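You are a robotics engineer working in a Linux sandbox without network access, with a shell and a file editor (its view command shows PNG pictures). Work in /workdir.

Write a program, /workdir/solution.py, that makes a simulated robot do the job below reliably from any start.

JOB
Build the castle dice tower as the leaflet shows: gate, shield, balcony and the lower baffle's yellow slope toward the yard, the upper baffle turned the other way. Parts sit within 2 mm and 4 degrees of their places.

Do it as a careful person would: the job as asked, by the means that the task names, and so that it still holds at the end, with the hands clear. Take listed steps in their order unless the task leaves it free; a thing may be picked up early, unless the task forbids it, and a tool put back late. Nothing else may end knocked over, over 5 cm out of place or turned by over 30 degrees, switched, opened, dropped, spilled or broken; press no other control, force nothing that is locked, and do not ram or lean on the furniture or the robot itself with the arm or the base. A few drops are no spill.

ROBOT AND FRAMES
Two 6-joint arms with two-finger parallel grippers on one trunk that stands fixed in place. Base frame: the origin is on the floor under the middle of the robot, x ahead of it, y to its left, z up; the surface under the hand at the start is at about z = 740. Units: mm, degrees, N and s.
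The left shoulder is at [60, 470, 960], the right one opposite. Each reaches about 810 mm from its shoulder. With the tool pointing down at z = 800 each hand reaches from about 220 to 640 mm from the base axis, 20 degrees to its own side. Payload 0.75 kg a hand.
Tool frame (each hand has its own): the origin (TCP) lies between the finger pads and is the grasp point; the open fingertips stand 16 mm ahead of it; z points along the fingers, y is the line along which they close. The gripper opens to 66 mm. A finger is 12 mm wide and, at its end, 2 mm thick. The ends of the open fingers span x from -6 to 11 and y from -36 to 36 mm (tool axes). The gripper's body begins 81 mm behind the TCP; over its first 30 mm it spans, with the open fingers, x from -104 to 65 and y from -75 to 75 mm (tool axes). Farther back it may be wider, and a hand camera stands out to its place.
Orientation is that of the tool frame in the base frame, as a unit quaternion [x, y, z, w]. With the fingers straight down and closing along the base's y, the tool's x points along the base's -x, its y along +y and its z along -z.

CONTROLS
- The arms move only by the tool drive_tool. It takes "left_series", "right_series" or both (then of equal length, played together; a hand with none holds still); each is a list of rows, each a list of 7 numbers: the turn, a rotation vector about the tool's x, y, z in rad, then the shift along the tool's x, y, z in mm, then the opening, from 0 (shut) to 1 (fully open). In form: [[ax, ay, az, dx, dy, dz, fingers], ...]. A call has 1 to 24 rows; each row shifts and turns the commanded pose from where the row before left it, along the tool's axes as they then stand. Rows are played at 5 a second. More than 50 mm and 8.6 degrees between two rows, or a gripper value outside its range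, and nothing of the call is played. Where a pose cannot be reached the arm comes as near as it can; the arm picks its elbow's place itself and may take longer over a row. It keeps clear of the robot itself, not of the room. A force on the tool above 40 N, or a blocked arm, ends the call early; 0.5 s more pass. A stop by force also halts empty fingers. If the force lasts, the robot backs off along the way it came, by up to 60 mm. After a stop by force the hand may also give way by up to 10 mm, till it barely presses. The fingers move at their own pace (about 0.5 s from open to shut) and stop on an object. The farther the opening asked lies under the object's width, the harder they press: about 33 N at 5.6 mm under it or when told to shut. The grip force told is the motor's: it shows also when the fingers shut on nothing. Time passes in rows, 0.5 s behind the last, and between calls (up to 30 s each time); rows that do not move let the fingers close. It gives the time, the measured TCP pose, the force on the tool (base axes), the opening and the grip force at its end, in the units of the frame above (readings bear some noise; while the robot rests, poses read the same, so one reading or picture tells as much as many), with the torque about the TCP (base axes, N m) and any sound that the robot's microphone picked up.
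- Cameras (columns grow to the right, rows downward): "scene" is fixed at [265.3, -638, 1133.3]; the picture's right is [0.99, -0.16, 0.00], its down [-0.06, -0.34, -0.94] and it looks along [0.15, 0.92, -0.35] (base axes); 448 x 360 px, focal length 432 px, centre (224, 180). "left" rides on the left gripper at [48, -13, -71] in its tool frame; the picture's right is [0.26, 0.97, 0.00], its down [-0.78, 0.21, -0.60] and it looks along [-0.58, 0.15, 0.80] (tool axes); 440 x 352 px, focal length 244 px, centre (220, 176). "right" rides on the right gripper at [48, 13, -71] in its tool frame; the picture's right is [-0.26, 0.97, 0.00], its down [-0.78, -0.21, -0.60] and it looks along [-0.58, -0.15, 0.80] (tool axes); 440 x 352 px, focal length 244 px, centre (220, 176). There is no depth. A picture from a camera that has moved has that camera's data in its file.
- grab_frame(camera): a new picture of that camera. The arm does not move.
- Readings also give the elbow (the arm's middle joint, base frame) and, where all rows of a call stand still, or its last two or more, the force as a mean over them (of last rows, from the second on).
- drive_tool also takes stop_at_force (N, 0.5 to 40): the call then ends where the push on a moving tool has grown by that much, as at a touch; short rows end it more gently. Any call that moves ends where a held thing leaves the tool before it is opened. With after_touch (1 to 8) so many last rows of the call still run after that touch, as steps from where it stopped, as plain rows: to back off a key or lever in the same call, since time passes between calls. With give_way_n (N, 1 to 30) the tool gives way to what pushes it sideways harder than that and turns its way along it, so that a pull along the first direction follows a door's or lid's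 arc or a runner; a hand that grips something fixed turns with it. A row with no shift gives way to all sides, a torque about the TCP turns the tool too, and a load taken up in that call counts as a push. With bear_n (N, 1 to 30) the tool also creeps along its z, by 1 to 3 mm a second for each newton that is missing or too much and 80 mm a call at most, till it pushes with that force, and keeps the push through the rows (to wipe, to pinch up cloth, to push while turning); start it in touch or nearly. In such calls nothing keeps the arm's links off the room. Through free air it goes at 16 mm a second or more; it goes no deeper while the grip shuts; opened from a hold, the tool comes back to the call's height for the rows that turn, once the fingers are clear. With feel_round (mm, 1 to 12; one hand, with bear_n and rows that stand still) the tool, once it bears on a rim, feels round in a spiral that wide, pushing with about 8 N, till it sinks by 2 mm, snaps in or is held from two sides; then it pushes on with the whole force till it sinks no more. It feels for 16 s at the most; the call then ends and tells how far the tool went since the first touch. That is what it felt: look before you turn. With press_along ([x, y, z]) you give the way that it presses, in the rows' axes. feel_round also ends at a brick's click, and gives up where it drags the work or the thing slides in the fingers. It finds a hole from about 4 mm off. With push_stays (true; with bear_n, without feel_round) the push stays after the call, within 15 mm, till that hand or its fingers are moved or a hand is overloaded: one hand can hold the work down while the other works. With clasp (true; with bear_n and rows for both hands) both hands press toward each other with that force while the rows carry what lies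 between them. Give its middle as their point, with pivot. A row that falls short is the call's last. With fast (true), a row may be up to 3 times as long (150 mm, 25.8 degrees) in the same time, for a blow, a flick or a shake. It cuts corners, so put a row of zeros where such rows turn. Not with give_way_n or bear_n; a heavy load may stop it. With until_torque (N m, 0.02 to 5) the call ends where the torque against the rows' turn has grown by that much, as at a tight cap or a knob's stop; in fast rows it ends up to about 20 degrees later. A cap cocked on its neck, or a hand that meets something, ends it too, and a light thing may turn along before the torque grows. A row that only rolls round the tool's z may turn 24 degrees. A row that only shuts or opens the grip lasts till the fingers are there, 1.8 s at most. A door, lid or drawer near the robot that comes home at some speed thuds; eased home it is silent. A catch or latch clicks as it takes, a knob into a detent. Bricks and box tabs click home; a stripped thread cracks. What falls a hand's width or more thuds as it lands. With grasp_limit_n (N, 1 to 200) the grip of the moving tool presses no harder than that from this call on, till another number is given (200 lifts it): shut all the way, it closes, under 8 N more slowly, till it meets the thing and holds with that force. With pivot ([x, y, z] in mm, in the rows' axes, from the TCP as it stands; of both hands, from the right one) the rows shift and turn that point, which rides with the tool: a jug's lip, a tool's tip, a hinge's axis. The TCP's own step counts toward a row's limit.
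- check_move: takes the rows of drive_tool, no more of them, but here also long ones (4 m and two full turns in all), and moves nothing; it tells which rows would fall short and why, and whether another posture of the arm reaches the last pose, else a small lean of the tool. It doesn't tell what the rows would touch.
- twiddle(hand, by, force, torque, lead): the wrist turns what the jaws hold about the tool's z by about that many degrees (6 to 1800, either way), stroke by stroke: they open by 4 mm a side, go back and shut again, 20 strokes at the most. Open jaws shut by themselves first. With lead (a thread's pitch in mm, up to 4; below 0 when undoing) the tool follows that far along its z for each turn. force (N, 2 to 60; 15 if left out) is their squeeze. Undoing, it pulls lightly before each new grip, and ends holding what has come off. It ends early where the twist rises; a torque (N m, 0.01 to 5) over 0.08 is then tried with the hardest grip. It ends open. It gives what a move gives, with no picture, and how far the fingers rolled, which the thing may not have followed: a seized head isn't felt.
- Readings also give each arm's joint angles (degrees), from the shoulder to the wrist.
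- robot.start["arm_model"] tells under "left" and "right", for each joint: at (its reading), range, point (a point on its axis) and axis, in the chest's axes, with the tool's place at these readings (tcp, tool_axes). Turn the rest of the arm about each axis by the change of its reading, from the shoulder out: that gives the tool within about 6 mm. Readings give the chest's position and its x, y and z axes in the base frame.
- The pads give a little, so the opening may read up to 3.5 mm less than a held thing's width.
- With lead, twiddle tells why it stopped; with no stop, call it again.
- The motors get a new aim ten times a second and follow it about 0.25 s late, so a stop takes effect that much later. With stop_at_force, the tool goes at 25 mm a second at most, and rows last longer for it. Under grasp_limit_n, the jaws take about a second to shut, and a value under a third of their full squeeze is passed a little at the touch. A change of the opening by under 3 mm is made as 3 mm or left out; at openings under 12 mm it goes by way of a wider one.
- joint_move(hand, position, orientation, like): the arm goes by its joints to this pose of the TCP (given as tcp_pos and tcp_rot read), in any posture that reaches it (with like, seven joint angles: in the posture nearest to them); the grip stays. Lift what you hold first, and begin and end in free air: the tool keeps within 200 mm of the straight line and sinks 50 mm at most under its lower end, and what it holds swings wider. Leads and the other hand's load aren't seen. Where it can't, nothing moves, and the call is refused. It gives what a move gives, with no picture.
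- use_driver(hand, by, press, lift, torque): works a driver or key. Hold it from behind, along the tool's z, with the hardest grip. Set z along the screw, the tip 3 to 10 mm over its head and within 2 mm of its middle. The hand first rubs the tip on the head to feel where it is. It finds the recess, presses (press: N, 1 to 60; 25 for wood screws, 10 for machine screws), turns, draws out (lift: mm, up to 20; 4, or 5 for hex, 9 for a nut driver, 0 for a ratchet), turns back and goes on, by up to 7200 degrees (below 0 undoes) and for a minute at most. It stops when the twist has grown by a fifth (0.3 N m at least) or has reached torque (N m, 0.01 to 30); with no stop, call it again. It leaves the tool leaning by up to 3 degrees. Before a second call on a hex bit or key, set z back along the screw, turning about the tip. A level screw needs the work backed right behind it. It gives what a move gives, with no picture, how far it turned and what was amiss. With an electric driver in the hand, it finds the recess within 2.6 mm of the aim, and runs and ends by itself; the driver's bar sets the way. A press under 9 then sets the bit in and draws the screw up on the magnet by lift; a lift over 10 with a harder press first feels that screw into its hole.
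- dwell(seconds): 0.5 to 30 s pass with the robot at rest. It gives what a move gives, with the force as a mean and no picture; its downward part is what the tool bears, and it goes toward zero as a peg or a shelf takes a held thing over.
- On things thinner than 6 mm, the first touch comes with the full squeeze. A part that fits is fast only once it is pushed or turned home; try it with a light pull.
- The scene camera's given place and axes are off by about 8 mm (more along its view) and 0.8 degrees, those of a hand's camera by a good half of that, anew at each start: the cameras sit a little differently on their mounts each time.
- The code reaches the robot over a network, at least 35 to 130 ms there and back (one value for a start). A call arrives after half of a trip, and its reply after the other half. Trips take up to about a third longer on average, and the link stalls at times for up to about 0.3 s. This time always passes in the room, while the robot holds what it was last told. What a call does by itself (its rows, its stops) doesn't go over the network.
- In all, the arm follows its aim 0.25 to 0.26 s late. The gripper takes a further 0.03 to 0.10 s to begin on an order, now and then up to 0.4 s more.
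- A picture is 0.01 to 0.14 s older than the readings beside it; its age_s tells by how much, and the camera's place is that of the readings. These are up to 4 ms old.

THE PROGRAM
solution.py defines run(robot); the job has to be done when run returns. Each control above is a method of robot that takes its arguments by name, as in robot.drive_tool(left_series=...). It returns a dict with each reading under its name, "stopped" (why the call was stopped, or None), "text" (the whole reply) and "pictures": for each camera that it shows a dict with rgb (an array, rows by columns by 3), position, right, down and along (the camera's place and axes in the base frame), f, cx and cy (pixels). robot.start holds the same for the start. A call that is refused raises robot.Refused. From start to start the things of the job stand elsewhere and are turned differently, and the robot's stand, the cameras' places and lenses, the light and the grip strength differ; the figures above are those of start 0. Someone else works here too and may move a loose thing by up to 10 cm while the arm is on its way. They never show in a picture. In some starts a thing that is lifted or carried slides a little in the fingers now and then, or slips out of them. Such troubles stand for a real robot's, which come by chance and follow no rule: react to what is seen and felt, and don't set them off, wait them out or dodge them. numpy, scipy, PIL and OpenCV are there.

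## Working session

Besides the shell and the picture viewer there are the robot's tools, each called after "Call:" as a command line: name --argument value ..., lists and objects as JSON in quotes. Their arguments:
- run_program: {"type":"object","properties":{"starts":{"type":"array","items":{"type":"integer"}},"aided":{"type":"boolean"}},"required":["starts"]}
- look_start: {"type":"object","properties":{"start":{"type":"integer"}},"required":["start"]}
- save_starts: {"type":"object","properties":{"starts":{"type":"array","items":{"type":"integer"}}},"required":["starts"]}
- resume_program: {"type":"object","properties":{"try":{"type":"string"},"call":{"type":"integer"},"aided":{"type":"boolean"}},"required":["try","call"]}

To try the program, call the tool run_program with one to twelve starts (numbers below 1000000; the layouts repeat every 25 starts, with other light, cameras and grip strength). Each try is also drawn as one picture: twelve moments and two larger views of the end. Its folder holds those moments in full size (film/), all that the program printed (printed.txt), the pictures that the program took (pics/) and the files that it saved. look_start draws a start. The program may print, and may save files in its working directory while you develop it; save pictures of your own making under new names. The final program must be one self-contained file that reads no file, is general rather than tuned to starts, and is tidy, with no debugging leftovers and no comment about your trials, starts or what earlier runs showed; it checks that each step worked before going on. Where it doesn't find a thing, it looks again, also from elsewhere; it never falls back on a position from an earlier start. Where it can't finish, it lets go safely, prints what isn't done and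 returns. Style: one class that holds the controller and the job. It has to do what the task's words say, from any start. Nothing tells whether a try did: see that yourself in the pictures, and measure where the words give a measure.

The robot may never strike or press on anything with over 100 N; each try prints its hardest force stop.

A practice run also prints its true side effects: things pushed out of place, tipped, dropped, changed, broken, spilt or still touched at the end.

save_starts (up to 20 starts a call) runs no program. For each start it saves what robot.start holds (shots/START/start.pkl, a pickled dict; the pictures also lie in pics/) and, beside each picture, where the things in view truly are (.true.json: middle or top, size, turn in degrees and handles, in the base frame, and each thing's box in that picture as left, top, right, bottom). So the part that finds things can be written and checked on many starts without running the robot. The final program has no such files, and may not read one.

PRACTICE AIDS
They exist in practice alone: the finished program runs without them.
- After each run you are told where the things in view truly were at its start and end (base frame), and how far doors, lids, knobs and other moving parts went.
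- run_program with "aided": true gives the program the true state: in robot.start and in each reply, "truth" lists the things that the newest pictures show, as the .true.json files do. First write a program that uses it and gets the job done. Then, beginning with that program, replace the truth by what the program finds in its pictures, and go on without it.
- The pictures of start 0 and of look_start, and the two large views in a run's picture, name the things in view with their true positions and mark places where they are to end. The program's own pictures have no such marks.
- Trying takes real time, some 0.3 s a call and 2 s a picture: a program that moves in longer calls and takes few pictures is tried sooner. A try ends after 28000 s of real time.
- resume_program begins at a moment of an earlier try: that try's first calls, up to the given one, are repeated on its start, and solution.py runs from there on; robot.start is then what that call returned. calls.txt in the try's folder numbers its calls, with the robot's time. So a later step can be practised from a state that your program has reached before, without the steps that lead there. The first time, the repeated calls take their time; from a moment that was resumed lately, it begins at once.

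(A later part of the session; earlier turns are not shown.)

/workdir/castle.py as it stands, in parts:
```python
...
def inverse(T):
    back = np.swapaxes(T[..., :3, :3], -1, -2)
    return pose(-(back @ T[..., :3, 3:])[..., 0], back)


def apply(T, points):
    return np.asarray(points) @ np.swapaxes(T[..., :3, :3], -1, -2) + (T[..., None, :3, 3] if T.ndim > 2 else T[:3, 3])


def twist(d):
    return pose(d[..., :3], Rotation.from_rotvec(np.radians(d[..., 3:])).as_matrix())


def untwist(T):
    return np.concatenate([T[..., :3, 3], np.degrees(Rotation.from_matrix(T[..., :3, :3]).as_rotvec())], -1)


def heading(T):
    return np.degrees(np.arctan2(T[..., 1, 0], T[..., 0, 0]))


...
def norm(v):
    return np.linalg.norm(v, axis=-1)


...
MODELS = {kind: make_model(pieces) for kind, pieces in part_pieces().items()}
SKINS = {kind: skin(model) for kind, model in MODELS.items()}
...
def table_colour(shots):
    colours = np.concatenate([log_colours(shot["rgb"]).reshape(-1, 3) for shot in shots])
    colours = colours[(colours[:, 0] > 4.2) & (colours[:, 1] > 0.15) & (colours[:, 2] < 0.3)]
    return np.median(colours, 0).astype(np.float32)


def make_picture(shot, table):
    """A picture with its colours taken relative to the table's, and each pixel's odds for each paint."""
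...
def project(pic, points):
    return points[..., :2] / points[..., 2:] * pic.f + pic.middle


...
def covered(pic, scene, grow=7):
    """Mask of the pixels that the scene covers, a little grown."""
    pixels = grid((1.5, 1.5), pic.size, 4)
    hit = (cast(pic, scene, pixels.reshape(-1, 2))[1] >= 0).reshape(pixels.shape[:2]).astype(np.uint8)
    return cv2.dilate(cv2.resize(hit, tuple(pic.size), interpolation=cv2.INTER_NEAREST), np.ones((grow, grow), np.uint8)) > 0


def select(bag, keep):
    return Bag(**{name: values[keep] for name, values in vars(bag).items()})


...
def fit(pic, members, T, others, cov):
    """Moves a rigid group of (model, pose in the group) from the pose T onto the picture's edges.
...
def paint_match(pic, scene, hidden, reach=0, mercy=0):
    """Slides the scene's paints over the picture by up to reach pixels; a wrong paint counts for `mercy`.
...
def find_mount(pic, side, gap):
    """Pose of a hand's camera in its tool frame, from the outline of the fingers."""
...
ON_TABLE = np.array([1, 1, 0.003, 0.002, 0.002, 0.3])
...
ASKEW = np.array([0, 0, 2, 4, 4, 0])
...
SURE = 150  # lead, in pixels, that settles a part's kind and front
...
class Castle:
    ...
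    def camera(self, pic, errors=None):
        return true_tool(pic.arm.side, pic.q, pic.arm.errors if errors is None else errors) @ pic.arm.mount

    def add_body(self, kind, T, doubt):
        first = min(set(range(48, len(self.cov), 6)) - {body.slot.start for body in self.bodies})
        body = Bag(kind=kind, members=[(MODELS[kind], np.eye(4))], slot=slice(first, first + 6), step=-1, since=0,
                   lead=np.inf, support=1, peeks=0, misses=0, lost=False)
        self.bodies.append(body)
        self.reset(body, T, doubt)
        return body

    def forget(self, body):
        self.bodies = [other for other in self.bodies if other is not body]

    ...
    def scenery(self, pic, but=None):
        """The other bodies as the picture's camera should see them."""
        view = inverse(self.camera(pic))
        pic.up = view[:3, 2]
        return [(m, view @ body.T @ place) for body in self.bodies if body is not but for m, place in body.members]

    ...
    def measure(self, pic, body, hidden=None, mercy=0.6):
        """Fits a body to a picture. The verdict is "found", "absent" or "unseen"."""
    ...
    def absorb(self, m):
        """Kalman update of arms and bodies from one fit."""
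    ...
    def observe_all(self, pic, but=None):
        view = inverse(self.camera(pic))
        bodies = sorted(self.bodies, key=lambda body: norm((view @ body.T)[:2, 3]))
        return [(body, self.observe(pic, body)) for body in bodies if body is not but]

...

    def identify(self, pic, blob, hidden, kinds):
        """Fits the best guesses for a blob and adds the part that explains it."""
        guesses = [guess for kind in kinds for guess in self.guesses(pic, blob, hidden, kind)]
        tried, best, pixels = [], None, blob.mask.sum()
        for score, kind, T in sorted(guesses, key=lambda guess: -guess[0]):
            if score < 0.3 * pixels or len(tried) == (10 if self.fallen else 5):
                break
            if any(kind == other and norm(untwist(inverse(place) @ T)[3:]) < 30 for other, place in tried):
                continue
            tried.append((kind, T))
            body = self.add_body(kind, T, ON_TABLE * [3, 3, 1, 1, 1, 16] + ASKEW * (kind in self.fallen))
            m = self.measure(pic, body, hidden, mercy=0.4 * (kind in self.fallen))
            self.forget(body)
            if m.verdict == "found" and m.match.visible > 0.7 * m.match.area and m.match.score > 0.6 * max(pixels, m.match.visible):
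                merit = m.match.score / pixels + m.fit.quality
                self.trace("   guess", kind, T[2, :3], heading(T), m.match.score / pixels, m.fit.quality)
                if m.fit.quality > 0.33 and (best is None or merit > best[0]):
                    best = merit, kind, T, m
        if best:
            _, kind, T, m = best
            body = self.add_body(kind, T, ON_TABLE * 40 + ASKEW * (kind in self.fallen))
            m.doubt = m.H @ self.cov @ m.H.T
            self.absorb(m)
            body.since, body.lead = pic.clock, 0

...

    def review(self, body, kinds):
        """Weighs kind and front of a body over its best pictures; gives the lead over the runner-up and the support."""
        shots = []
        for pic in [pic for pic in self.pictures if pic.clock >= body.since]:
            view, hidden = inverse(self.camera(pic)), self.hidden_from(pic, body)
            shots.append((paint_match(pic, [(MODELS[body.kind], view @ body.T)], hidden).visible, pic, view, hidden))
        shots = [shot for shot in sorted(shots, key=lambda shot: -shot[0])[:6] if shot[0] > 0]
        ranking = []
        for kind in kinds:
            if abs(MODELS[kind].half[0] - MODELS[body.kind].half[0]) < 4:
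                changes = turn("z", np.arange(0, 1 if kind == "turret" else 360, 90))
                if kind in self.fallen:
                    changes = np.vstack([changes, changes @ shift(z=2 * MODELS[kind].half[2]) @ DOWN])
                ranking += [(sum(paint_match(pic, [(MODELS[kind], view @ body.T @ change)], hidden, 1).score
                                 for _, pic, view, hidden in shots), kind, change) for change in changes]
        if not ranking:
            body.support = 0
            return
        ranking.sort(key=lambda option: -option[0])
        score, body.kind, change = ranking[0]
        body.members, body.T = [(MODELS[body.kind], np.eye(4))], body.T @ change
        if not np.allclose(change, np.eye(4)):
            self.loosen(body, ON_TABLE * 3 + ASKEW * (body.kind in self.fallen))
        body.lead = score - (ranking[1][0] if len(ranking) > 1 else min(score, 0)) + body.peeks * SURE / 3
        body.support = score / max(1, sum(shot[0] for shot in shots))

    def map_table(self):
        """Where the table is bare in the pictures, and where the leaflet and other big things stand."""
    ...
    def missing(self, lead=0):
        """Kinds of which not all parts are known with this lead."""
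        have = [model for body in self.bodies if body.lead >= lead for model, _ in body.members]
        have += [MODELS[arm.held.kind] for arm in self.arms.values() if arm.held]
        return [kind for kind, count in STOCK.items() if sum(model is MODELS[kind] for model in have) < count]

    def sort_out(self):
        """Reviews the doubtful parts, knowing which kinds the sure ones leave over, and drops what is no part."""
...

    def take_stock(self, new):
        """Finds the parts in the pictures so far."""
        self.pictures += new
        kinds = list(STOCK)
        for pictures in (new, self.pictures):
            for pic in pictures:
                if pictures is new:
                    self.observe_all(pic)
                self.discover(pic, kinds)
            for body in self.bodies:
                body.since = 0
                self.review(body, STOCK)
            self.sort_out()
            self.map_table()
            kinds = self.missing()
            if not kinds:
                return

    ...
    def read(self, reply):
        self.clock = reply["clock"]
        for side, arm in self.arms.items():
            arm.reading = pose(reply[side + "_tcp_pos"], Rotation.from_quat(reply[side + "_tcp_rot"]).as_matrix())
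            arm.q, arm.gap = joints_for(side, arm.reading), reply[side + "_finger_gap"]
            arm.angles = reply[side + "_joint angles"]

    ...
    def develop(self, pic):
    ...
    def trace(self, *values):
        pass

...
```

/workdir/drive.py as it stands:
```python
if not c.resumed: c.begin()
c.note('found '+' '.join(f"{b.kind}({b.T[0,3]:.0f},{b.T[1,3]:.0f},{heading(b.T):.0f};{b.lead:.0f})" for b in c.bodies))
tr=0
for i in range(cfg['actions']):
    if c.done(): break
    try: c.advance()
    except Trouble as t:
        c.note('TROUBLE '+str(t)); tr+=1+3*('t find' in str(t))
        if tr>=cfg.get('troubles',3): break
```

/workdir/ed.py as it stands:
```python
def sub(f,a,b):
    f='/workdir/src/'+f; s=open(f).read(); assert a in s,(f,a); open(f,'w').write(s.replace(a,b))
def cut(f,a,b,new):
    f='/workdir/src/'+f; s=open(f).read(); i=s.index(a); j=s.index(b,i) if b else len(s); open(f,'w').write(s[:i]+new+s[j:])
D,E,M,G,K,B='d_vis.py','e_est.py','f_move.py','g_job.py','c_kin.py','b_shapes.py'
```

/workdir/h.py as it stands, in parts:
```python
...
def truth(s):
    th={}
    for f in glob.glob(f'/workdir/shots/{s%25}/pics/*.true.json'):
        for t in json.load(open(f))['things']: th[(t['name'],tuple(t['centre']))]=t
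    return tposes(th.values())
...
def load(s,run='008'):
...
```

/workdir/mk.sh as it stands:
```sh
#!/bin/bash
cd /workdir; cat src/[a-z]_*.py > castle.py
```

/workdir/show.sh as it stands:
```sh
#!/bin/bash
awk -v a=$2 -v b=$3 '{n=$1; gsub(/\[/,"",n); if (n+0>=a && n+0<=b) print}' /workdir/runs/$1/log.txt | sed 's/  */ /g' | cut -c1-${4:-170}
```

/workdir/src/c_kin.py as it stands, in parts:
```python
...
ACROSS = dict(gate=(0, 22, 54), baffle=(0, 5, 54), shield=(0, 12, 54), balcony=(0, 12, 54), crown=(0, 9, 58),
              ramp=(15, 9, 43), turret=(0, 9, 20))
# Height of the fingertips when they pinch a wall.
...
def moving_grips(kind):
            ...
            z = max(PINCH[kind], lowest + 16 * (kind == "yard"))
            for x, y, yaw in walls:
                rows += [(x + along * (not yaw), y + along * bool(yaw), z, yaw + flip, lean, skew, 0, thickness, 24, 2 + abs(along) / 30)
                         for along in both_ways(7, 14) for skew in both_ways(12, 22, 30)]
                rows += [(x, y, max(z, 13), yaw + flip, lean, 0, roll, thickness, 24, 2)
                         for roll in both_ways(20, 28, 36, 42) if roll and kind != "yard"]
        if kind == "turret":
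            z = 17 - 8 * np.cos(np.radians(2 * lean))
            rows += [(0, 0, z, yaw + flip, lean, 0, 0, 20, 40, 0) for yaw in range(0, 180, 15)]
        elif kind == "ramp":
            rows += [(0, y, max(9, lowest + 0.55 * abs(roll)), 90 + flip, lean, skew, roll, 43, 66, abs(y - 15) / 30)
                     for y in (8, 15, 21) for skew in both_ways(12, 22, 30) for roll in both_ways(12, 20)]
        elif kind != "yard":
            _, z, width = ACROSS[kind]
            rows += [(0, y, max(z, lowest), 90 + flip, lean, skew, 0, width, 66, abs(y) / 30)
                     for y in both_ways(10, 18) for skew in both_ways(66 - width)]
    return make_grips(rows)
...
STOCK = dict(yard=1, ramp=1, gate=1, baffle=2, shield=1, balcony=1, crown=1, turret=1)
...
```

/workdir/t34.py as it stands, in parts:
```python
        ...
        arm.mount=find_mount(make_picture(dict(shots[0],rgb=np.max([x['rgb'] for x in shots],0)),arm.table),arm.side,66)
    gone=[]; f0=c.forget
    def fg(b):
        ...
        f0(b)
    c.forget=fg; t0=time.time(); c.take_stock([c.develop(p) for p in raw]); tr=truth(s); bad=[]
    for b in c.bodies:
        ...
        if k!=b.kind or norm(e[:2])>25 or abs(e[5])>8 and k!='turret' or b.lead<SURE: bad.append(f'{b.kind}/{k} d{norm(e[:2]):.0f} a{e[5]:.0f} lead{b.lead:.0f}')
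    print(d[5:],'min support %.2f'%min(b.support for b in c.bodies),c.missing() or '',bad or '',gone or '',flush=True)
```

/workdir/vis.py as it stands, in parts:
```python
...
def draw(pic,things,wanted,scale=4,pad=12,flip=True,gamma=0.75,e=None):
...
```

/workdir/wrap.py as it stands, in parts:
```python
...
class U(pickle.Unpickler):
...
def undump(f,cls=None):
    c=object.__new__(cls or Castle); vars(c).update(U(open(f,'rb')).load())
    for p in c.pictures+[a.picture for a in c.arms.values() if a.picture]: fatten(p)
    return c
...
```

View /workdir/tmp/o.png

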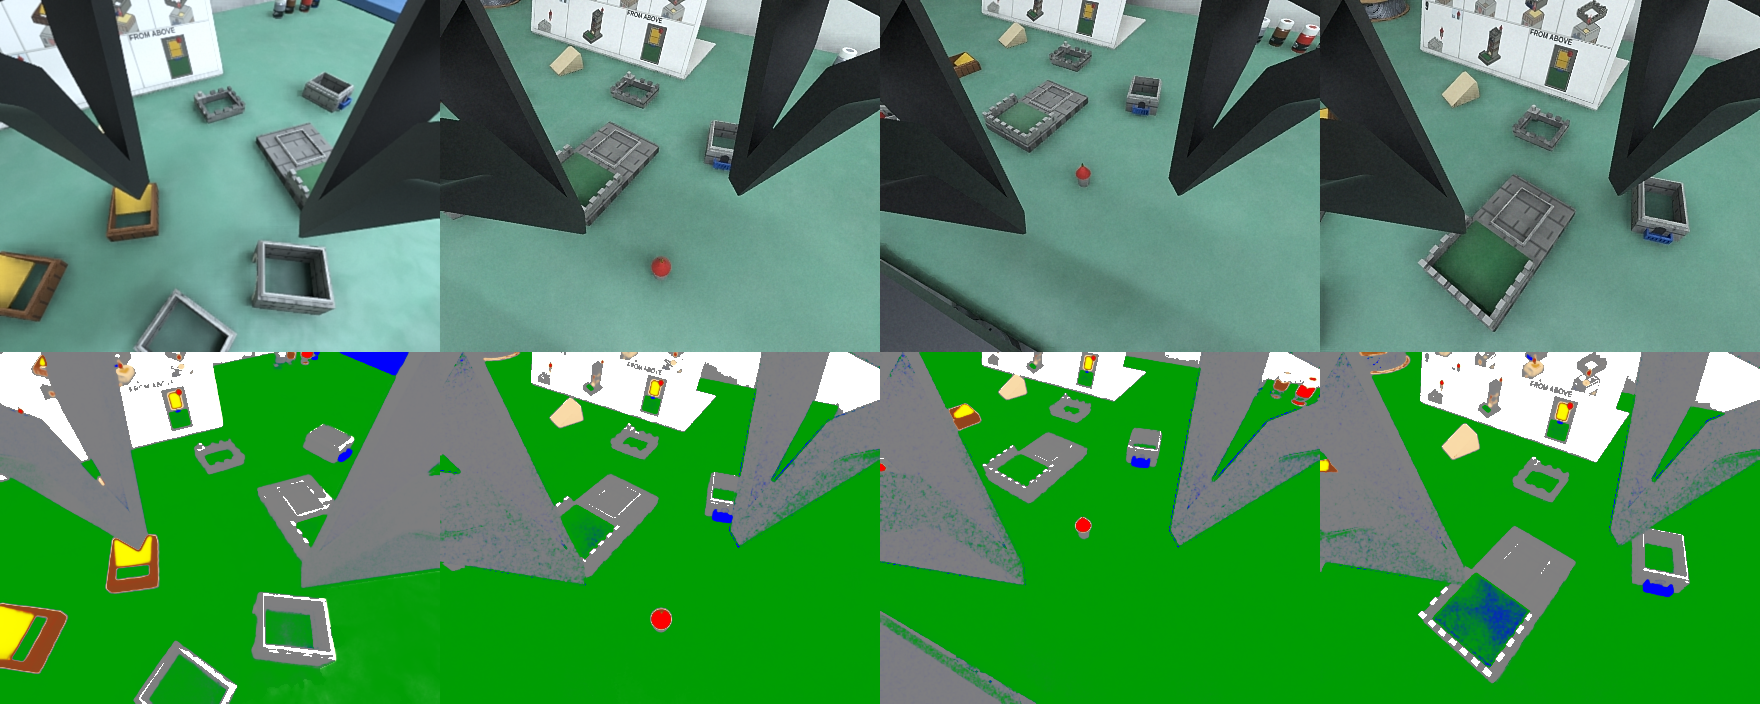

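```bash
cd /workdir && grep -n "found .*(" runs/033_start60/log.txt; cat > t42.py <<'E'
from wrap import *
c=undump(sys.argv[1]); ims=[]
for i in sys.argv[2:]:
    p=c.pictures[int(i)]; sc=c.scenery(p); im=np.ascontiguousarray(draw(p,sc+p.hand,range(len(sc)),1,None)); cv2.putText(im,i,(5,18),0,0.6,(0,255,255),2); ims.append(im)
while len(ims)%4: ims.append(ims[0]*0)
cv2.imwrite('tmp/o.png',np.vstack([np.hstack(ims[i:i+4]) for i in range(0,len(ims),4)]))
E
python t42.py runs/033_start60/ck0076.pkl 3 4 5 6 7 8 9 10 11 12 13 14; ./show.sh 033_start60 77 102 | cut -c1-140 | head -40
```

```text
95:[76 158s 199r] found baffle(497,265,142;12459) baffle(520,138,68;7751) ramp(672,118,-118;1998) shield(368,141,-63;551) crown(649,-57,-5;249) balcony(579,-246,-79;1747) turret(370,-231,1;880) yard(536,-109,81;24403)
 [79 178s] look2
 [79 178s] shield found 0.52 0.93 1503 [-0.24 -0.59 0.17 -0.5 -0.6 -0.13]
 [79 178s] yard absent
 [79 178s] turret found 0.37 0.67 120 [-0.59 -0.16 -0.32 -0.13 -0.07 -1.87]
 [79 178s] baffle found 0.5 0.92 1136 [-0.1 -0.36 -0.77 -0.12 0.45 -0.14]
 [79 178s] guess gate [0. 0. 1.] 144.0 0.88 0.56
 [79 178s] guess gate [0. 0. 1.] -36.0 0.86 0.55
 [79 178s] guess yard [0. 0. 1.] -96.0 0.82 0.53
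[79 178s 217r] taking another look at the gate
 [81 183s] look3
 [81 183s] gate found 0.52 0.91 1630 [ 1.98 0.78 0.9 0.73 -0.21 0.17]
 [81 183s] shield found 0.59 0.94 791 [-0.65 0.79 0.58 0.83 0.28 0.03]
 [81 183s] yard found 0.5 0.78 470 [ 0.77 2.44 0.98 0.57 -0.21 0.47]
[81 183s 226r] moving the gate with the left hand
 [83 188s] look4
 [83 188s] gate found 0.54 0.97 2337 [ 0.78 -0.96 0.96 -0.36 -0.13 -0.15]
 [84 190s] settle 0 [ 0.9 -0.59 0.45 0.11 0.05 -0.06] > [ 0.9 -0.59 0.45 0.11 0.05 -0.06] 0.61
 [85 192s] settle 0 [-0.77 -1. -0.13 0.21 0.15 -0.15] > [-0.77 -1. -0.13 0.21 0.15 -0.15] 1.0
 [86 192s] look5
 [86 192s] gate found 0.45 0.97 2615 [ 0.09 0.13 0.52 -0.34 0.02 -0.02]
 [89 196s] look6 held 0.39 [-0.47 -0.26 -0.18 0.4 -0.05 0.12]
 [93 202s] look7 held 0.38 [ 0.65 -0.07 -0.49 0.32 -0.3 -0.02]
 [93 202s] shield found 0.54 0.9 1141 [-0.44 0.05 -0.59 0.16 -1. 0.32]
 [93 202s] baffle found 0.49 0.92 476 [-0.22 -0.03 -0.28 -0.2 0.92 -0.11]
 [93 202s] yard found 0.43 0.93 97 [ 0.19 0.26 1.52 -0.49 0.44 0.04]
 [94 205s] settle 0 [-0.08 -0.38 0.25 0.04 -0.04 0.2 ] > [-0.08 -0.38 0.25 0.04 -0.04 0.2 ] 0.26
 [98 211s] look8
 [98 211s] gate found 0.54 0.96 2249 [-0.67 0.02 1. -0.29 -0.01 0.11]
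[98 211s 259r] sliding the yard with the right hand
 [102 222s] look9
 [102 222s] yard found 0.62 0.91 2397 [ 0.08 -0.49 0.39 0.23 0.58 -0.13]
```

View /workdir/tmp/o.png

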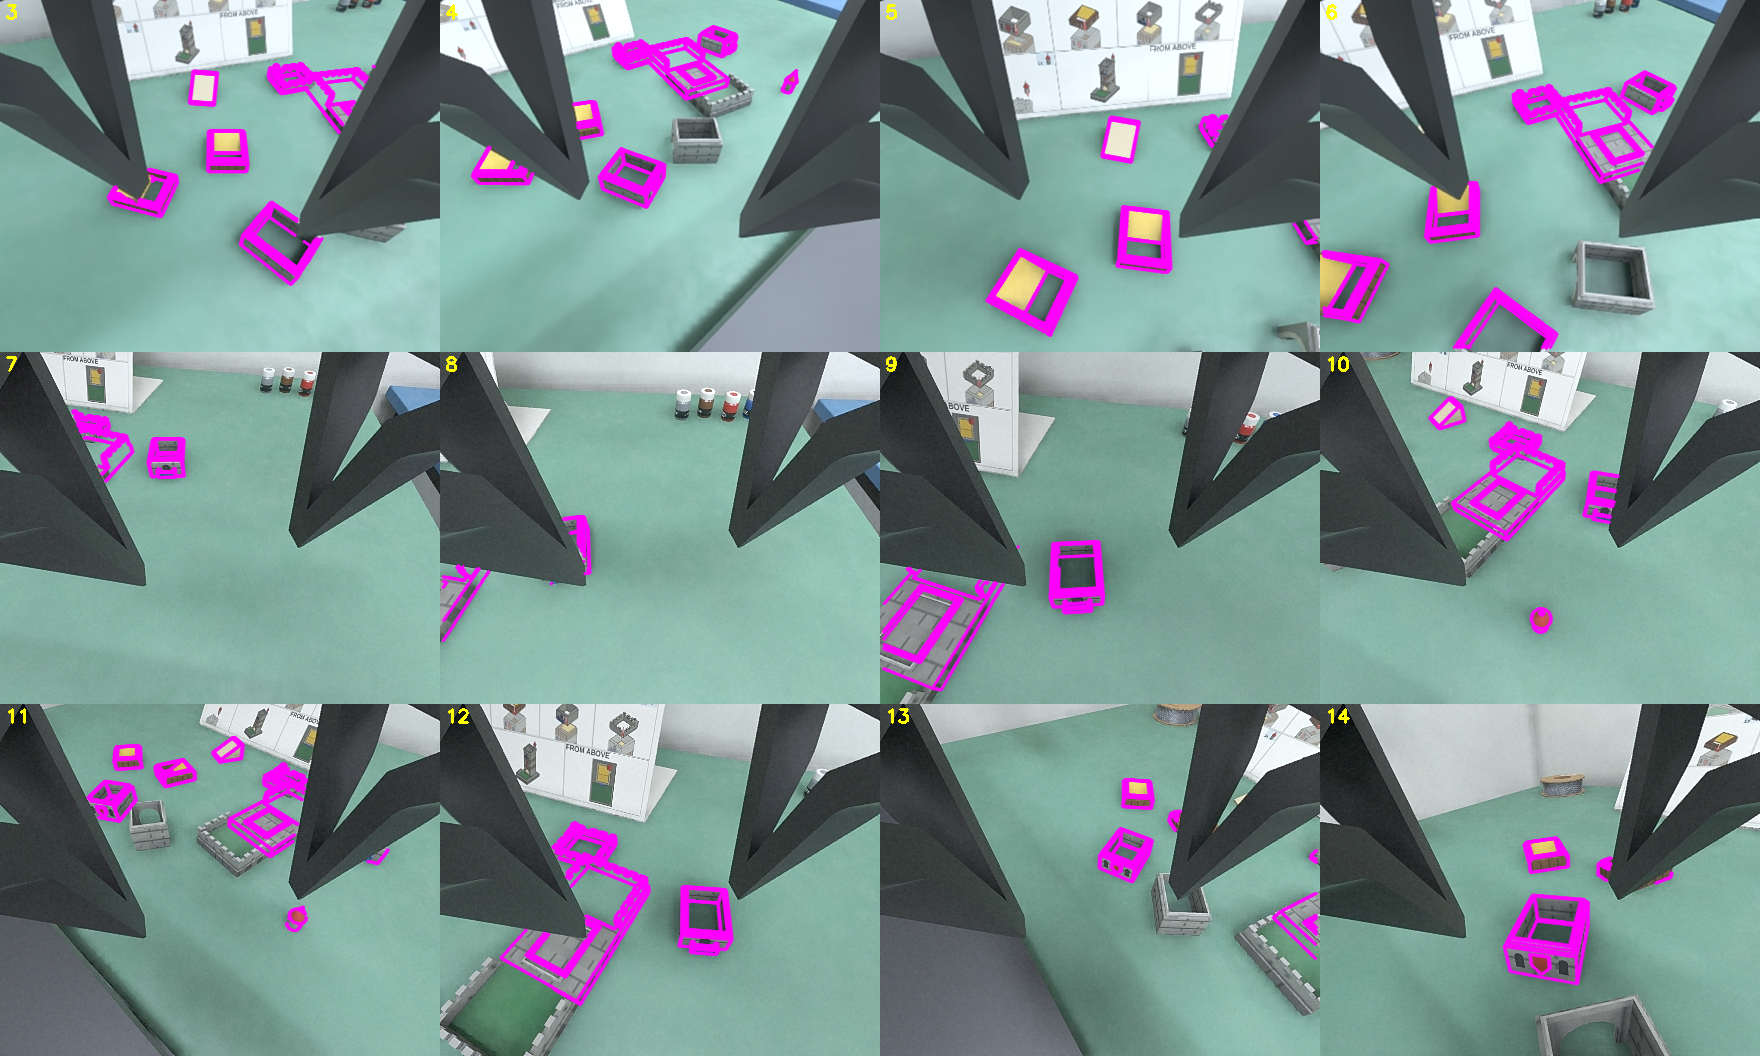

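```bash
cd /workdir && python - <<'E'
from ed import *
cut(E,'    def identify(self','    def review(self','''    def identify(self, pic, blob, hidden, kinds, witnesses):
        """Fits the best guesses for a blob and adds the part that explains it, unless other pictures deny it."""
        guesses = [guess for kind in kinds for guess in self.guesses(pic, blob, hidden, kind)]
        tried, fits, pixels = [], [], blob.mask.sum()
        for score, kind, T in sorted(guesses, key=lambda guess: -guess[0]):
            if score < 0.3 * pixels or len(tried) == (10 if self.fallen else 5):
                break
            if any(kind == other and norm(untwist(inverse(place) @ T)[3:]) < 30 for other, place in tried):
                continue
            tried.append((kind, T))
            body = self.add_body(kind, T, ON_TABLE * [3, 3, 1, 1, 1, 16] + ASKEW * (kind in self.fallen))
            m = self.measure(pic, body, hidden, mercy=0.4 * (kind in self.fallen))
            self.forget(body)
            if m.verdict == "found" and m.match.score > 0.6 * max(pixels, m.match.visible):
                self.trace("   guess", kind, T[2, :3], heading(T), m.match.score / pixels, m.fit.quality, share_in_view(pic, apply(m.fit.T, SKINS[kind]), hidden))
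                if m.fit.quality > 0.33 and share_in_view(pic, apply(m.fit.T, SKINS[kind]), hidden) > 0.65:
                    fits.append((m.match.score / pixels + m.fit.quality, kind, T, m))
        for _, kind, T, m in sorted(fits, key=lambda option: -option[0]):
            if not self.denied(kind, T @ twist(m.offset), witnesses):
                body = self.add_body(kind, T, ON_TABLE * 40 + ASKEW * (kind in self.fallen))
                m.doubt = m.H @ self.cov @ m.H.T
                self.absorb(m)
                body.since, body.lead = pic.clock, 0
                return

    def denied(self, kind, T, pictures):
        body = self.add_body(kind, T, ON_TABLE * 8)
        verdicts = [self.measure(pic, body).verdict for pic in pictures]
        self.forget(body)
        self.trace("   votes", kind, verdicts.count("found"), verdicts.count("absent"))
        return verdicts.count("absent") > 0.7 * verdicts.count("found")

    def discover(self, pic, kinds, witnesses=()):
        blobs, hidden = self.blobs(pic)
        for blob in blobs:
            if covered(pic, self.scenery(pic), 5)[blob.mask].mean() < 0.3:
                self.identify(pic, blob, hidden, kinds, witnesses)

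''')
sub(E,'                self.discover(pic, kinds)\n','                self.discover(pic, kinds, self.pictures)\n')
sub(D,'def select(bag, keep):','''def share_in_view(pic, points, hidden):
    return map_coordinates(1.0 - hidden, project(pic, points).T[::-1], order=0).mean()


def select(bag, keep):''')
sub(K,'turret=(0, 9, 20))','turret=(0, 10, 18))')
sub(K,'yaw + flip, lean, 0, 0, 20, 40, 0)','yaw + flip, lean, 0, 0, 18, 40, 0)')
s=open('t34.py').read()
s=s.replace("c.forget=fg;","V=[]; c.trace=lambda *v: V.append(f'{v[1][:3]}{v[2]}:{v[3]}') if 'votes' in v[0] and v[3] else 0\n    c.forget=fg;").replace("gone or '',flush","gone or '',*V,'%.0fs'%(time.time()-t0),flush")
open('t34.py','w').write(s)
E
./mk.sh; (python t34.py 1 0 > tmp/a.txt 2>&1 & python t34.py 1 1 > tmp/b.txt 2>&1; wait); cat tmp/a.txt tmp/b.txt
```

```text
020_start1 min support 0.70    14s
020_start3 min support 0.74    tur5:1 16s
020_start7 min support 0.68    cro4:1 yar4:1 tur3:3 16s
025_start1 min support 0.70    14s
025_start11 min support 0.75    tur5:1 gat4:2 13s
025_start8 min support 0.63    13s
027_start25 min support 0.73    shi4:1 13s
027_start28 min support 0.77    tur5:1 15s
027_start31 min support 0.65    14s
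028_start26 min support 0.73    tur6:1 15s
028_start33 min support 0.66    12s
028_start35 min support 0.74    ram3:1 cro2:2 cro2:2 16s
029_start50 min support 0.74    tur6:1 shi5:1 13s
029_start54 min support 0.71 ['balcony'] ['shield/balcony d10 a0 lead4', 'shield/shield d8 a0 lead79']  cro4:1 tur5:1 17s
029_start56 min support 0.74    15s
033_start134 min support 0.71    cro3:3 cro3:3 16s
033_start52 min support 0.73    baf3:1 cro2:1 12s
033_start58 min support 0.67    12s
033_start61 min support 0.76    tur5:1 gat5:1 14s
020_start2 min support 0.72    baf4:1 cro3:2 14s
020_start6 min support 0.70    14s
020_start8 min support 0.62    12s
025_start10 min support 0.75    ram3:1 cro4:2 13s
025_start7 min support 0.68    cro4:1 yar4:1 tur3:3 15s
025_start9 min support 0.76    cro5:1 15s
027_start27 min support 0.70    baf3:1 cro3:2 tur4:3 tur4:1 13s
027_start30 min support 0.81    cro6:1 13s
027_start32 min support 0.74    cro5:1 tur6:2 14s
028_start29 min support 0.75 ['balcony'] ['shield/balcony d8 a0 lead3', 'shield/shield d8 a0 lead78']  baf5:1 tur5:2 cro4:1 18s
028_start34 min support 0.78    cro5:1 14s
028_start36 min support 0.72    tur4:2 gat5:1 12s
029_start53 min support 0.70    tur6:1 14s
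029_start55 min support 0.77    cro5:2 14s
029_start57 min support 0.74    cro4:1 yar5:1 tur6:2 13s
033_start51 min support 0.75    tur6:1 14s
033_start57 min support 0.73    tur4:3 yar5:1 tur5:3 13s
033_start60 min support 0.72  ['shield/shield d4 a-1 lead129']  ram3:1 cro2:2 cro2:2 16s
033_start75 min support 0.71  ['shield/shield d9 a-1 lead135']  shi5:1 14s
```

```bash
cd /workdir && python - <<'E'
from ed import *
cut(E,'    def denied(self','    def discover(self','''    def denied(self, kind, T, pictures):
        """Whether the pictures lack a part's paints near the pose T."""
        model, score, visible = MODELS[kind], 0, 0
        for pic in pictures:
            local = inverse(self.camera(pic)) @ T
            match = paint_match(pic, [(model, local)], pic.hand_mask, 18 * pic.f / norm(local[:3, 3]))
            if match.visible > 0.5 * match.area:
                score, visible = score + match.score / match.area, visible + match.visible / match.area
        self.trace("   votes", kind, score / max(visible, 0.01), visible)
        return score < 0.52 * visible

''')
s=open('t34.py').read()
s=s.replace("f'{v[1][:3]}{v[2]}:{v[3]}') if 'votes' in v[0] and v[3] else 0","f'{v[1][:3]}{v[2]:.2f}') if 'votes' in v[0] and v[2]<0.68 else 0")
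open('t34.py','w').write(s)
E
./mk.sh; (python t34.py 1 0 > tmp/a.txt 2>&1 & python t34.py 1.4 1 > tmp/b.txt 2>&1; wait); cat tmp/a.txt tmp/b.txt
```

```text
020_start1 min support 0.70    baf0.61 baf0.55 tur0.64 11s
020_start3 min support 0.74    13s
020_start7 min support 0.69    cro0.64 tur0.58 baf0.55 10s
025_start1 min support 0.70    baf0.59 tur0.64 11s
025_start11 min support 0.75    10s
025_start8 min support 0.63    baf0.58 tur0.60 10s
027_start25 min support 0.73    11s
027_start28 min support 0.77    12s
027_start31 min support 0.65    baf0.66 tur0.59 11s
028_start26 min support 0.73    baf0.66 tur0.67 12s
028_start33 min support 0.66    baf0.59 tur0.63 10s
028_start35 min support 0.74    12s
029_start50 min support 0.74    shi0.67 10s
029_start54 min support 0.71 ['balcony'] ['shield/balcony d10 a0 lead4', 'shield/shield d8 a0 lead79']  15s
029_start56 min support 0.74    gat0.65 baf0.56 13s
033_start134 min support 0.71    ram0.32 ram0.33 baf0.31 baf0.32 baf0.56 baf0.59 cro0.59 12s
033_start52 min support 0.73    gat0.62 ram0.58 baf0.42 baf0.40 baf0.42 baf0.46 baf0.42 baf0.42 cro0.43 cro0.43 tur0.63 14s
033_start58 min support 0.67    baf0.67 tur0.62 10s
033_start61 min support 0.76    10s
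020_start2 min support 0.72    gat0.64 ram0.53 baf0.58 baf0.45 baf0.45 baf0.43 cro0.45 cro0.44 15s
020_start6 min support 0.70    baf0.59 baf0.65 12s
020_start8 min support 0.49    ram0.43 ram0.43 bal0.67 baf0.49 tur0.60 baf0.54 baf0.63 ram0.55 14s
025_start10 min support 0.76    11s
025_start7 min support 0.67    baf0.67 cro0.62 tur0.51 baf0.66 tur0.65 13s
025_start9 min support 0.75    ram0.35 ram0.36 baf0.33 baf0.44 ram0.67 baf0.40 baf0.40 baf0.48 baf0.54 cro0.63 shi0.62 baf0.53 13s
027_start27 min support 0.70    gat0.67 ram0.45 ram0.51 ram0.51 baf0.43 baf0.42 ram0.50 baf0.43 ram0.48 ram0.48 baf0.47 ram0.48 ram0.48 baf0.48 baf0.48 ram0.47 ram0.48 cro0.50 cro0.50 tur0.65 18s
027_start30 min support 0.63    baf0.60 11s
027_start32 min support 0.72    baf0.64 baf0.62 10s
028_start29 min support 0.72 ['balcony'] ['shield/balcony d9 a-0 lead3', 'shield/shield d8 a-0 lead76']  ram0.51 baf0.65 baf0.67 16s
028_start34 min support 0.77    ram0.37 ram0.41 baf0.48 baf0.48 baf0.52 baf0.57 baf0.58 14s
028_start36 min support 0.72    baf0.65 10s
029_start53 min support 0.70    baf0.68 12s
029_start55 min support 0.69    baf0.59 baf0.53 12s
029_start57 min support 0.72    baf0.60 cro0.61 yar0.65 tur0.58 bal0.67 12s
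033_start51 min support 0.74    baf0.64 tur0.36 baf0.57 tur0.39 12s
033_start57 min support 0.72    baf0.60 cro0.61 yar0.66 tur0.55 12s
033_start60 min support 0.72  ['shield/shield d4 a-0 lead135']  tur0.67 13s
033_start75 min support 0.70  ['shield/shield d9 a-1 lead137']  12s
```

```bash
cd /workdir && python - <<'E'
from ed import *
cut(E,'        for _, kind, T, m in sorted(fits','    def review(self','''        if fits:
            _, kind, T, m = max(fits, key=lambda option: option[0])
            body = self.add_body(kind, T, ON_TABLE * 40 + ASKEW * (kind in self.fallen))
            m.doubt = m.H @ self.cov @ m.H.T
            self.absorb(m)
            body.since, body.lead = pic.clock, 0

    def discover(self, pic, kinds):
        blobs, hidden = self.blobs(pic)
        for blob in blobs:
            if covered(pic, self.scenery(pic), 5)[blob.mask].mean() < 0.3:
                self.identify(pic, blob, hidden, kinds)

''')
sub(E,'hidden, kinds, witnesses):','hidden, kinds):')
sub(E,', unless other pictures deny it.','.')
cut(E,'    def take_stock(self',None,'''    def cross_check(self, bodies, least):
        """Keeps those of the bodies that all pictures so far bear out this well."""
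        for body in bodies:
            body.since = 0
            self.review(body, STOCK)
            self.trace("   votes", body.kind, body.support)
            if body.support < least:
                self.forget(body)

    def take_stock(self, new):
        """Finds the parts in the pictures so far; the first pass over them also calibrates the arms."""
        self.pictures += new
        for pic in new:
            self.observe_all(pic)
            self.discover(pic, STOCK)
        self.cross_check(self.bodies, 0.6)
        self.sort_out()
        self.map_table()
        for least, pic in itertools.product((0.6, 0.45), self.pictures):
            if len(self.bodies) < sum(STOCK.values()):
                self.discover(pic, self.missing(SURE))
                self.cross_check([body for body in self.bodies if body.since], least)
        self.sort_out()
        self.map_table()
''')
E
./mk.sh; (python t34.py 1 0 > tmp/a.txt 2>&1 & python t34.py 1.4 1 > tmp/b.txt 2>&1; wait); cat tmp/a.txt tmp/b.txt | grep -v "support 0.[78][0-9]    [0-9]*s"
```

```text
020_start7 min support 0.69    10s
025_start8 min support 0.63    tur0.63 10s
027_start31 min support 0.65    tur0.65 11s
028_start33 min support 0.66    tur0.66 10s
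029_start54 min support 0.71 ['balcony'] ['shield/balcony d10 a0 lead4', 'shield/shield d8 a0 lead79']  12s
033_start58 min support 0.67    tur0.67 10s
020_start8 min support 0.49   ['ramp(460,301;0.48)', 'baffle(410,53;0.52)', 'ramp(458,300;0.49)', 'baffle(410,53;0.50)'] ram0.48 baf0.62 tur0.62 baf0.52 ram0.49 baf0.50 ram0.49 baf0.50 16s
025_start7 min support 0.67    baf0.67 11s
027_start30 min support 0.63    baf0.63 10s
028_start29 min support 0.72 ['balcony'] ['shield/balcony d8 a0 lead3', 'shield/shield d8 a0 lead76']  12s
029_start55 min support 0.69    11s
033_start60 min support 0.72  ['shield/shield d4 a-0 lead135']  13s
033_start75 min support 0.70  ['shield/shield d9 a-1 lead137']  11s
```

```bash
cd /workdir && python - <<'E'
s=open('t34.py').read()
s=s.replace("    gone=[];","    if len(sys.argv)>3: raw=[raw[i] for i in np.random.permutation(14)]\n    gone=[];")
open('t34.py','w').write(s)
E
(python t34.py 0.7 0 p > tmp/a.txt 2>&1; python t34.py 1.2 0 p >> tmp/a.txt 2>&1) & (python t34.py 1 1 p > tmp/b.txt 2>&1; python t34.py 0.8 1 p >> tmp/b.txt 2>&1); wait; cat tmp/a.txt tmp/b.txt | grep -v "support 0.[78][0-9]    [0-9]*s"
```

```text
020_start1 min support 0.69    10s
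025_start1 min support 0.68    10s
025_start8 min support 0.71 ['turret']   10s
027_start31 min support 0.65    tur0.65 13s
028_start33 min support 0.67    tur0.67 9s
029_start54 min support 0.70 ['balcony'] ['shield/balcony d8 a-0 lead4', 'shield/shield d7 a-0 lead79']  12s
033_start58 min support 0.67    tur0.67 10s
020_start1 min support 0.69    11s
020_start7 min support 0.68    9s
025_start1 min support 0.69    11s
025_start8 min support 0.64 ['turret']   baf0.64 10s
027_start31 min support 0.66    tur0.66 11s
028_start33 min support 0.66    tur0.66 10s
029_start54 min support 0.71 ['balcony'] ['shield/balcony d2 a0 lead5', 'shield/shield d1 a0 lead77']  11s
033_start58 min support 0.67    tur0.67 baf0.67 10s
020_start8 min support 0.62    tur0.62 10s
025_start7 min support 0.68    tur0.68 9s
027_start32 min support 0.74   ['shield(598,80;0.00)'] 14s
028_start29 min support 0.75 ['balcony'] ['shield/shield d8 a0 lead77', 'shield/balcony d9 a0 lead2']  11s
028_start34 min support 0.45 ['shield'] ['yard/yard d49 a-4 lead21374', 'crown/crown d58 a-6 lead234', 'ramp/ramp d38 a-4 lead1763', 'balcony/balcony d56 a-3 lead579', 'baffle/baffle d46 a-5 lead3324', 'gate/gate d41 a-4 lead567', 'turret/turret d57 a180 lead903', 'baffle/baffle d53 a-5 lead982'] ['gate(393,203;0.45)', 'turret(488,-104;0.47)', 'baffle(699,262;0.45)', 'shield(395,-44;-0.01)', 'gate(392,203;0.46)', 'turret(490,-104;0.47)', 'baffle(699,262;0.45)', 'shield(395,-44;-0.01)', 'turret(490,-102;0.41)', 'turret(488,-104;0.48)', 'gate(393,203;0.46)', 'shield(395,-44;-0.00)', 'baffle(699,261;0.45)', 'baffle(699,262;0.45)', 'shield(395,-44;-0.01)', 'shield(395,-44;-0.01)'] gat0.45 tur0.47 baf0.45 shi-0.01 gat0.46 tur0.47 baf0.45 shi-0.01 tur0.41 tur0.48 gat0.46 shi-0.00 baf0.45 gat0.46 tur0.46 baf0.45 shi-0.01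 shi-0.01 baf0.45 20s
033_start60 min support 0.72  ['shield/shield d4 a-0 lead136']  11s
033_start75 min support 0.71  ['shield/shield d4 a-1 lead134']  11s
020_start8 min support 0.61    tur0.61 9s
025_start7 min support 0.68    tur0.68 11s
027_start30 min support 0.45 ['ramp', 'shield', 'turret'] ['baffle/baffle d27 a-2 lead7779', 'yard/yard d34 a-3 lead26302', 'baffle/baffle d32 a-1 lead3798', 'crown/crown d36 a-2 lead95', 'balcony/shield d72 a-120 lead374'] ['gate(269,228;0.53)', 'ramp(308,125;0.31)', 'crown(414,3;0.47)', 'turret(305,-40;-0.39)', 'balcony(491,-69;0.42)', 'crown(413,97;-0.72)', 'turret(285,-47;-0.36)', 'balcony(224,291;-0.26)', 'crown(471,-171;-0.65)', 'gate(269,227;0.53)', 'ramp(308,125;0.31)', 'crown(415,2;0.48)', 'ramp(308,125;0.31)', 'crown(415,2;0.48)', 'turret(308,-39;-0.35)', 'crown(407,-4;0.35)', 'balcony(494,-69;0.44)', 'balcony(493,-69;0.43)', 'turret(304,-41;-0.33)', 'shield(403,-6;0.35)', 'balcony(490,-71;0.38)', 'crown(414,96;-0.72)', 'turret(288,-48;-0.33)', 'shield(385,-13;0.15)', 'ramp(274,194;-0.23)', 'balcony(224,292;-0.26)', 'crown(413,1;0.49)', 'crown(470,-173;-0.62)', 'gate(268,227;0.52)', 'balcony(489,-69;0.39)', 'crown(402,-7;0.35)', 'ramp(307,123;0.31)', 'ramp(307,124;0.31)', 'turret(308,-40;-0.31)', 'turret(304,-41;-0.30)', 'crown(414,96;-0.72)', 'turret(288,-48;-0.33)', 'balcony(227,309;-0.29)', 'crown(469,-173;-0.65)'] gat0.53 ram0.31 cro0.47 tur-0.39 bal0.42 cro-0.72 tur-0.36 bal-0.26 cro-0.65 gat0.53 ram0.31 cro0.48 ram0.31 cro0.48 tur-0.35 cro0.35 bal0.44 bal0.43 tur-0.33 shi0.35 bal0.38 cro-0.72 tur-0.33 shi0.15 ram-0.23 bal-0.26 cro0.49 cro-0.62 gat0.52 bal0.39 cro0.35 gat0.53 ram0.31 cro0.50 ram0.31 tur-0.31 bal0.45 tur-0.30 cro-0.72 tur-0.33 bal-0.29 cro-0.65 41s
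028_start29 min support 0.75 ['balcony'] ['shield/balcony d5 a0 lead2', 'shield/shield d5 a0 lead77']  11s
033_start57 min support 0.73   ['shield(597,79;0.00)'] 13s
033_start60 min support 0.73  ['shield/shield d3 a-0 lead132']  11s
033_start75 min support 0.70  ['shield/shield d5 a-1 lead133']  11s
```

```bash
cd /workdir && cat > t43.py <<'E'
# shuffled surveys with surprise of each update: t43.py gain seeds runs...
from wrap import *
gain=float(sys.argv[1]); verbose=os.environ.get('V')
for d in sys.argv[3:]:
  ck=sorted(glob.glob('runs/'+d+'/ck*.pkl')); old=U(open(ck[0],'rb')).load(); s=int(d.split('start')[1]); st=pickle.load(open('shots/0/start.pkl','rb')); cal={}
  for seed in eval(sys.argv[2]):
    c=Castle(Bag(start=st))
    raw=[Bag(arm=c.arms[p.arm.side],q=p.q,gap=p.gap,clock=1,i=i,shot=dict(p.shot,rgb=np.minimum(255,np.asarray(p.shot['rgb'])*min(gain,np.exp(5.3-p.arm.table[0]))))) for i,p in enumerate(old['pictures'][:14])]
    for arm in c.arms.values():
        shots=[p.shot for p in raw if p.arm is arm]; arm.table=table_colour(shots)
        if arm.side not in cal: cal[arm.side]=find_mount(make_picture(dict(shots[0],rgb=np.max([x['rgb'] for x in shots],0)),arm.table),arm.side,66)
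        arm.mount=cal[arm.side]
    if seed: raw=[raw[i] for i in np.random.default_rng(seed).permutation(14)]
    L=[]; a0,m0=c.absorb,c.measure
    def meas(pic,body,*a,**k):
        m=m0(pic,body,*a,**k); m.tag=(pic.i,body.kind,body.T[:2,3].round(),round(heading(body.T))); return m
    def ab(m):
        damping = np.linalg.inv(np.eye(6) + m.fit.info @ m.noise)
        info, pull = damping @ m.fit.info, damping @ (m.fit.pull + m.fit.info @ m.offset)
        w=np.linalg.solve(np.eye(6) + info @ m.doubt,pull); x=np.sqrt(w@m.doubt@w); L.append(x); r=m.offset-m.doubt@w
        if verbose: print(*m.tag,'sur %.1f res %.1f q%.2f p%.2f vis%.2f'%(x,np.sqrt(r@info@r),m.fit.quality,m.match.score/m.match.visible,m.match.visible/m.match.area),m.offset.round(1))
        return a0(m)
    c.absorb=ab; c.measure=meas
    c.take_stock([c.develop(p) for p in raw]); tr=truth(s); e=[]
    for b in c.bodies:
        k,T=min(tr,key=lambda t:norm(t[1][:2,3]-b.T[:2,3])); e.append(norm(T[:2,3]-b.T[:2,3]))
    print(d,seed,'support %.2f'%min(b.support for b in c.bodies),'err %.0f'%max(e),'surprise',np.sort(L)[-3:].round(1),c.missing() or '',flush=True)
E
python t43.py 1 "range(20)" 028_start34 > tmp/a.txt & python t43.py 0.8 "range(20)" 027_start30 > tmp/b.txt; wait; cat tmp/a.txt tmp/b.txt
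```

```text
028_start34 0 support 0.78 err 20 surprise [2.4 2.5 3.4] 
028_start34 1 support 0.79 err 11 surprise [2.3 2.4 2.5] 
028_start34 2 support 0.78 err 12 surprise [1.4 1.4 3. ] 
028_start34 3 support 0.50 err 41 surprise [3.7 6.4 8.1] ['baffle', 'crown']
028_start34 4 support 0.79 err 13 surprise [2.1 2.2 2.7] 
028_start34 5 support 0.78 err 10 surprise [1.6 2.9 3.1] 
028_start34 6 support 0.79 err 10 surprise [1.7 2.1 2.2] 
028_start34 7 support 0.78 err 9 surprise [1.7 1.8 3.2] 
028_start34 8 support 0.78 err 20 surprise [2.5 2.9 3.9] 
028_start34 9 support 0.78 err 9 surprise [1.2 1.3 3.1] 
028_start34 10 support 0.79 err 13 surprise [1.6 2.  2.2] 
028_start34 11 support 0.78 err 9 surprise [1.1 1.2 3.1] 
028_start34 12 support 0.78 err 10 surprise [1.7 1.8 2.7] 
028_start34 13 support 0.79 err 15 surprise [1.4 1.6 2.3] 
028_start34 14 support 0.79 err 6 surprise [1.3 1.6 2.5] 
028_start34 15 support 0.79 err 10 surprise [1.6 1.8 2.8] 
028_start34 16 support 0.79 err 8 surprise [1.6 1.8 3. ] 
028_start34 17 support 0.79 err 5 surprise [1.4 1.5 2.1] 
028_start34 18 support 0.79 err 10 surprise [1.3 1.6 2.8] 
028_start34 19 support 0.79 err 6 surprise [1.4 1.9 2.3] 
027_start30 0 support 0.81 err 6 surprise [1.5 2.3 2.6] 
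027_start30 1 support 0.81 err 5 surprise [1.8 1.9 1.9] 
027_start30 2 support 0.82 err 4 surprise [1.2 1.6 2.1] 
027_start30 3 support 0.81 err 6 surprise [1.7 1.8 2.1] 
027_start30 4 support 0.81 err 7 surprise [1.4 1.8 1.9] 
027_start30 5 support 0.81 err 2 surprise [1.3 1.5 2. ] 
027_start30 6 support 0.81 err 3 surprise [1.7 2.  2.3] 
027_start30 7 support 0.82 err 1 surprise [1.2 1.3 1.7] 
027_start30 8 support 0.82 err 5 surprise [2.2 2.6 2.7] 
027_start30 9 support 0.81 err 4 surprise [1.5 1.7 2.1] 
027_start30 10 support 0.81 err 4 surprise [1.9 1.9 2. ] 
027_start30 11 support 0.81 err 5 surprise [1.3 1.5 2.1] 
027_start30 12 support 0.81 err 3 surprise [1.4 2.5 2.5] 
027_start30 13 support 0.81 err 8 surprise [1.9 2.2 2.4] 
027_start30 14 support 0.82 err 4 surprise [1.1 1.1 1.7] 
027_start30 15 support 0.81 err 2 surprise [1.3 1.4 1.4] 
027_start30 16 support 0.49 err 65 surprise [5.  5.5 6.5] ['ramp', 'shield', 'turret']
027_start30 17 support 0.81 err 4 surprise [1.2 1.3 1.9] 
027_start30 18 support 0.82 err 5 surprise [1.1 1.6 2.1] 
027_start30 19 support 0.81 err 5 surprise [1.3 1.4 2.1] 
```

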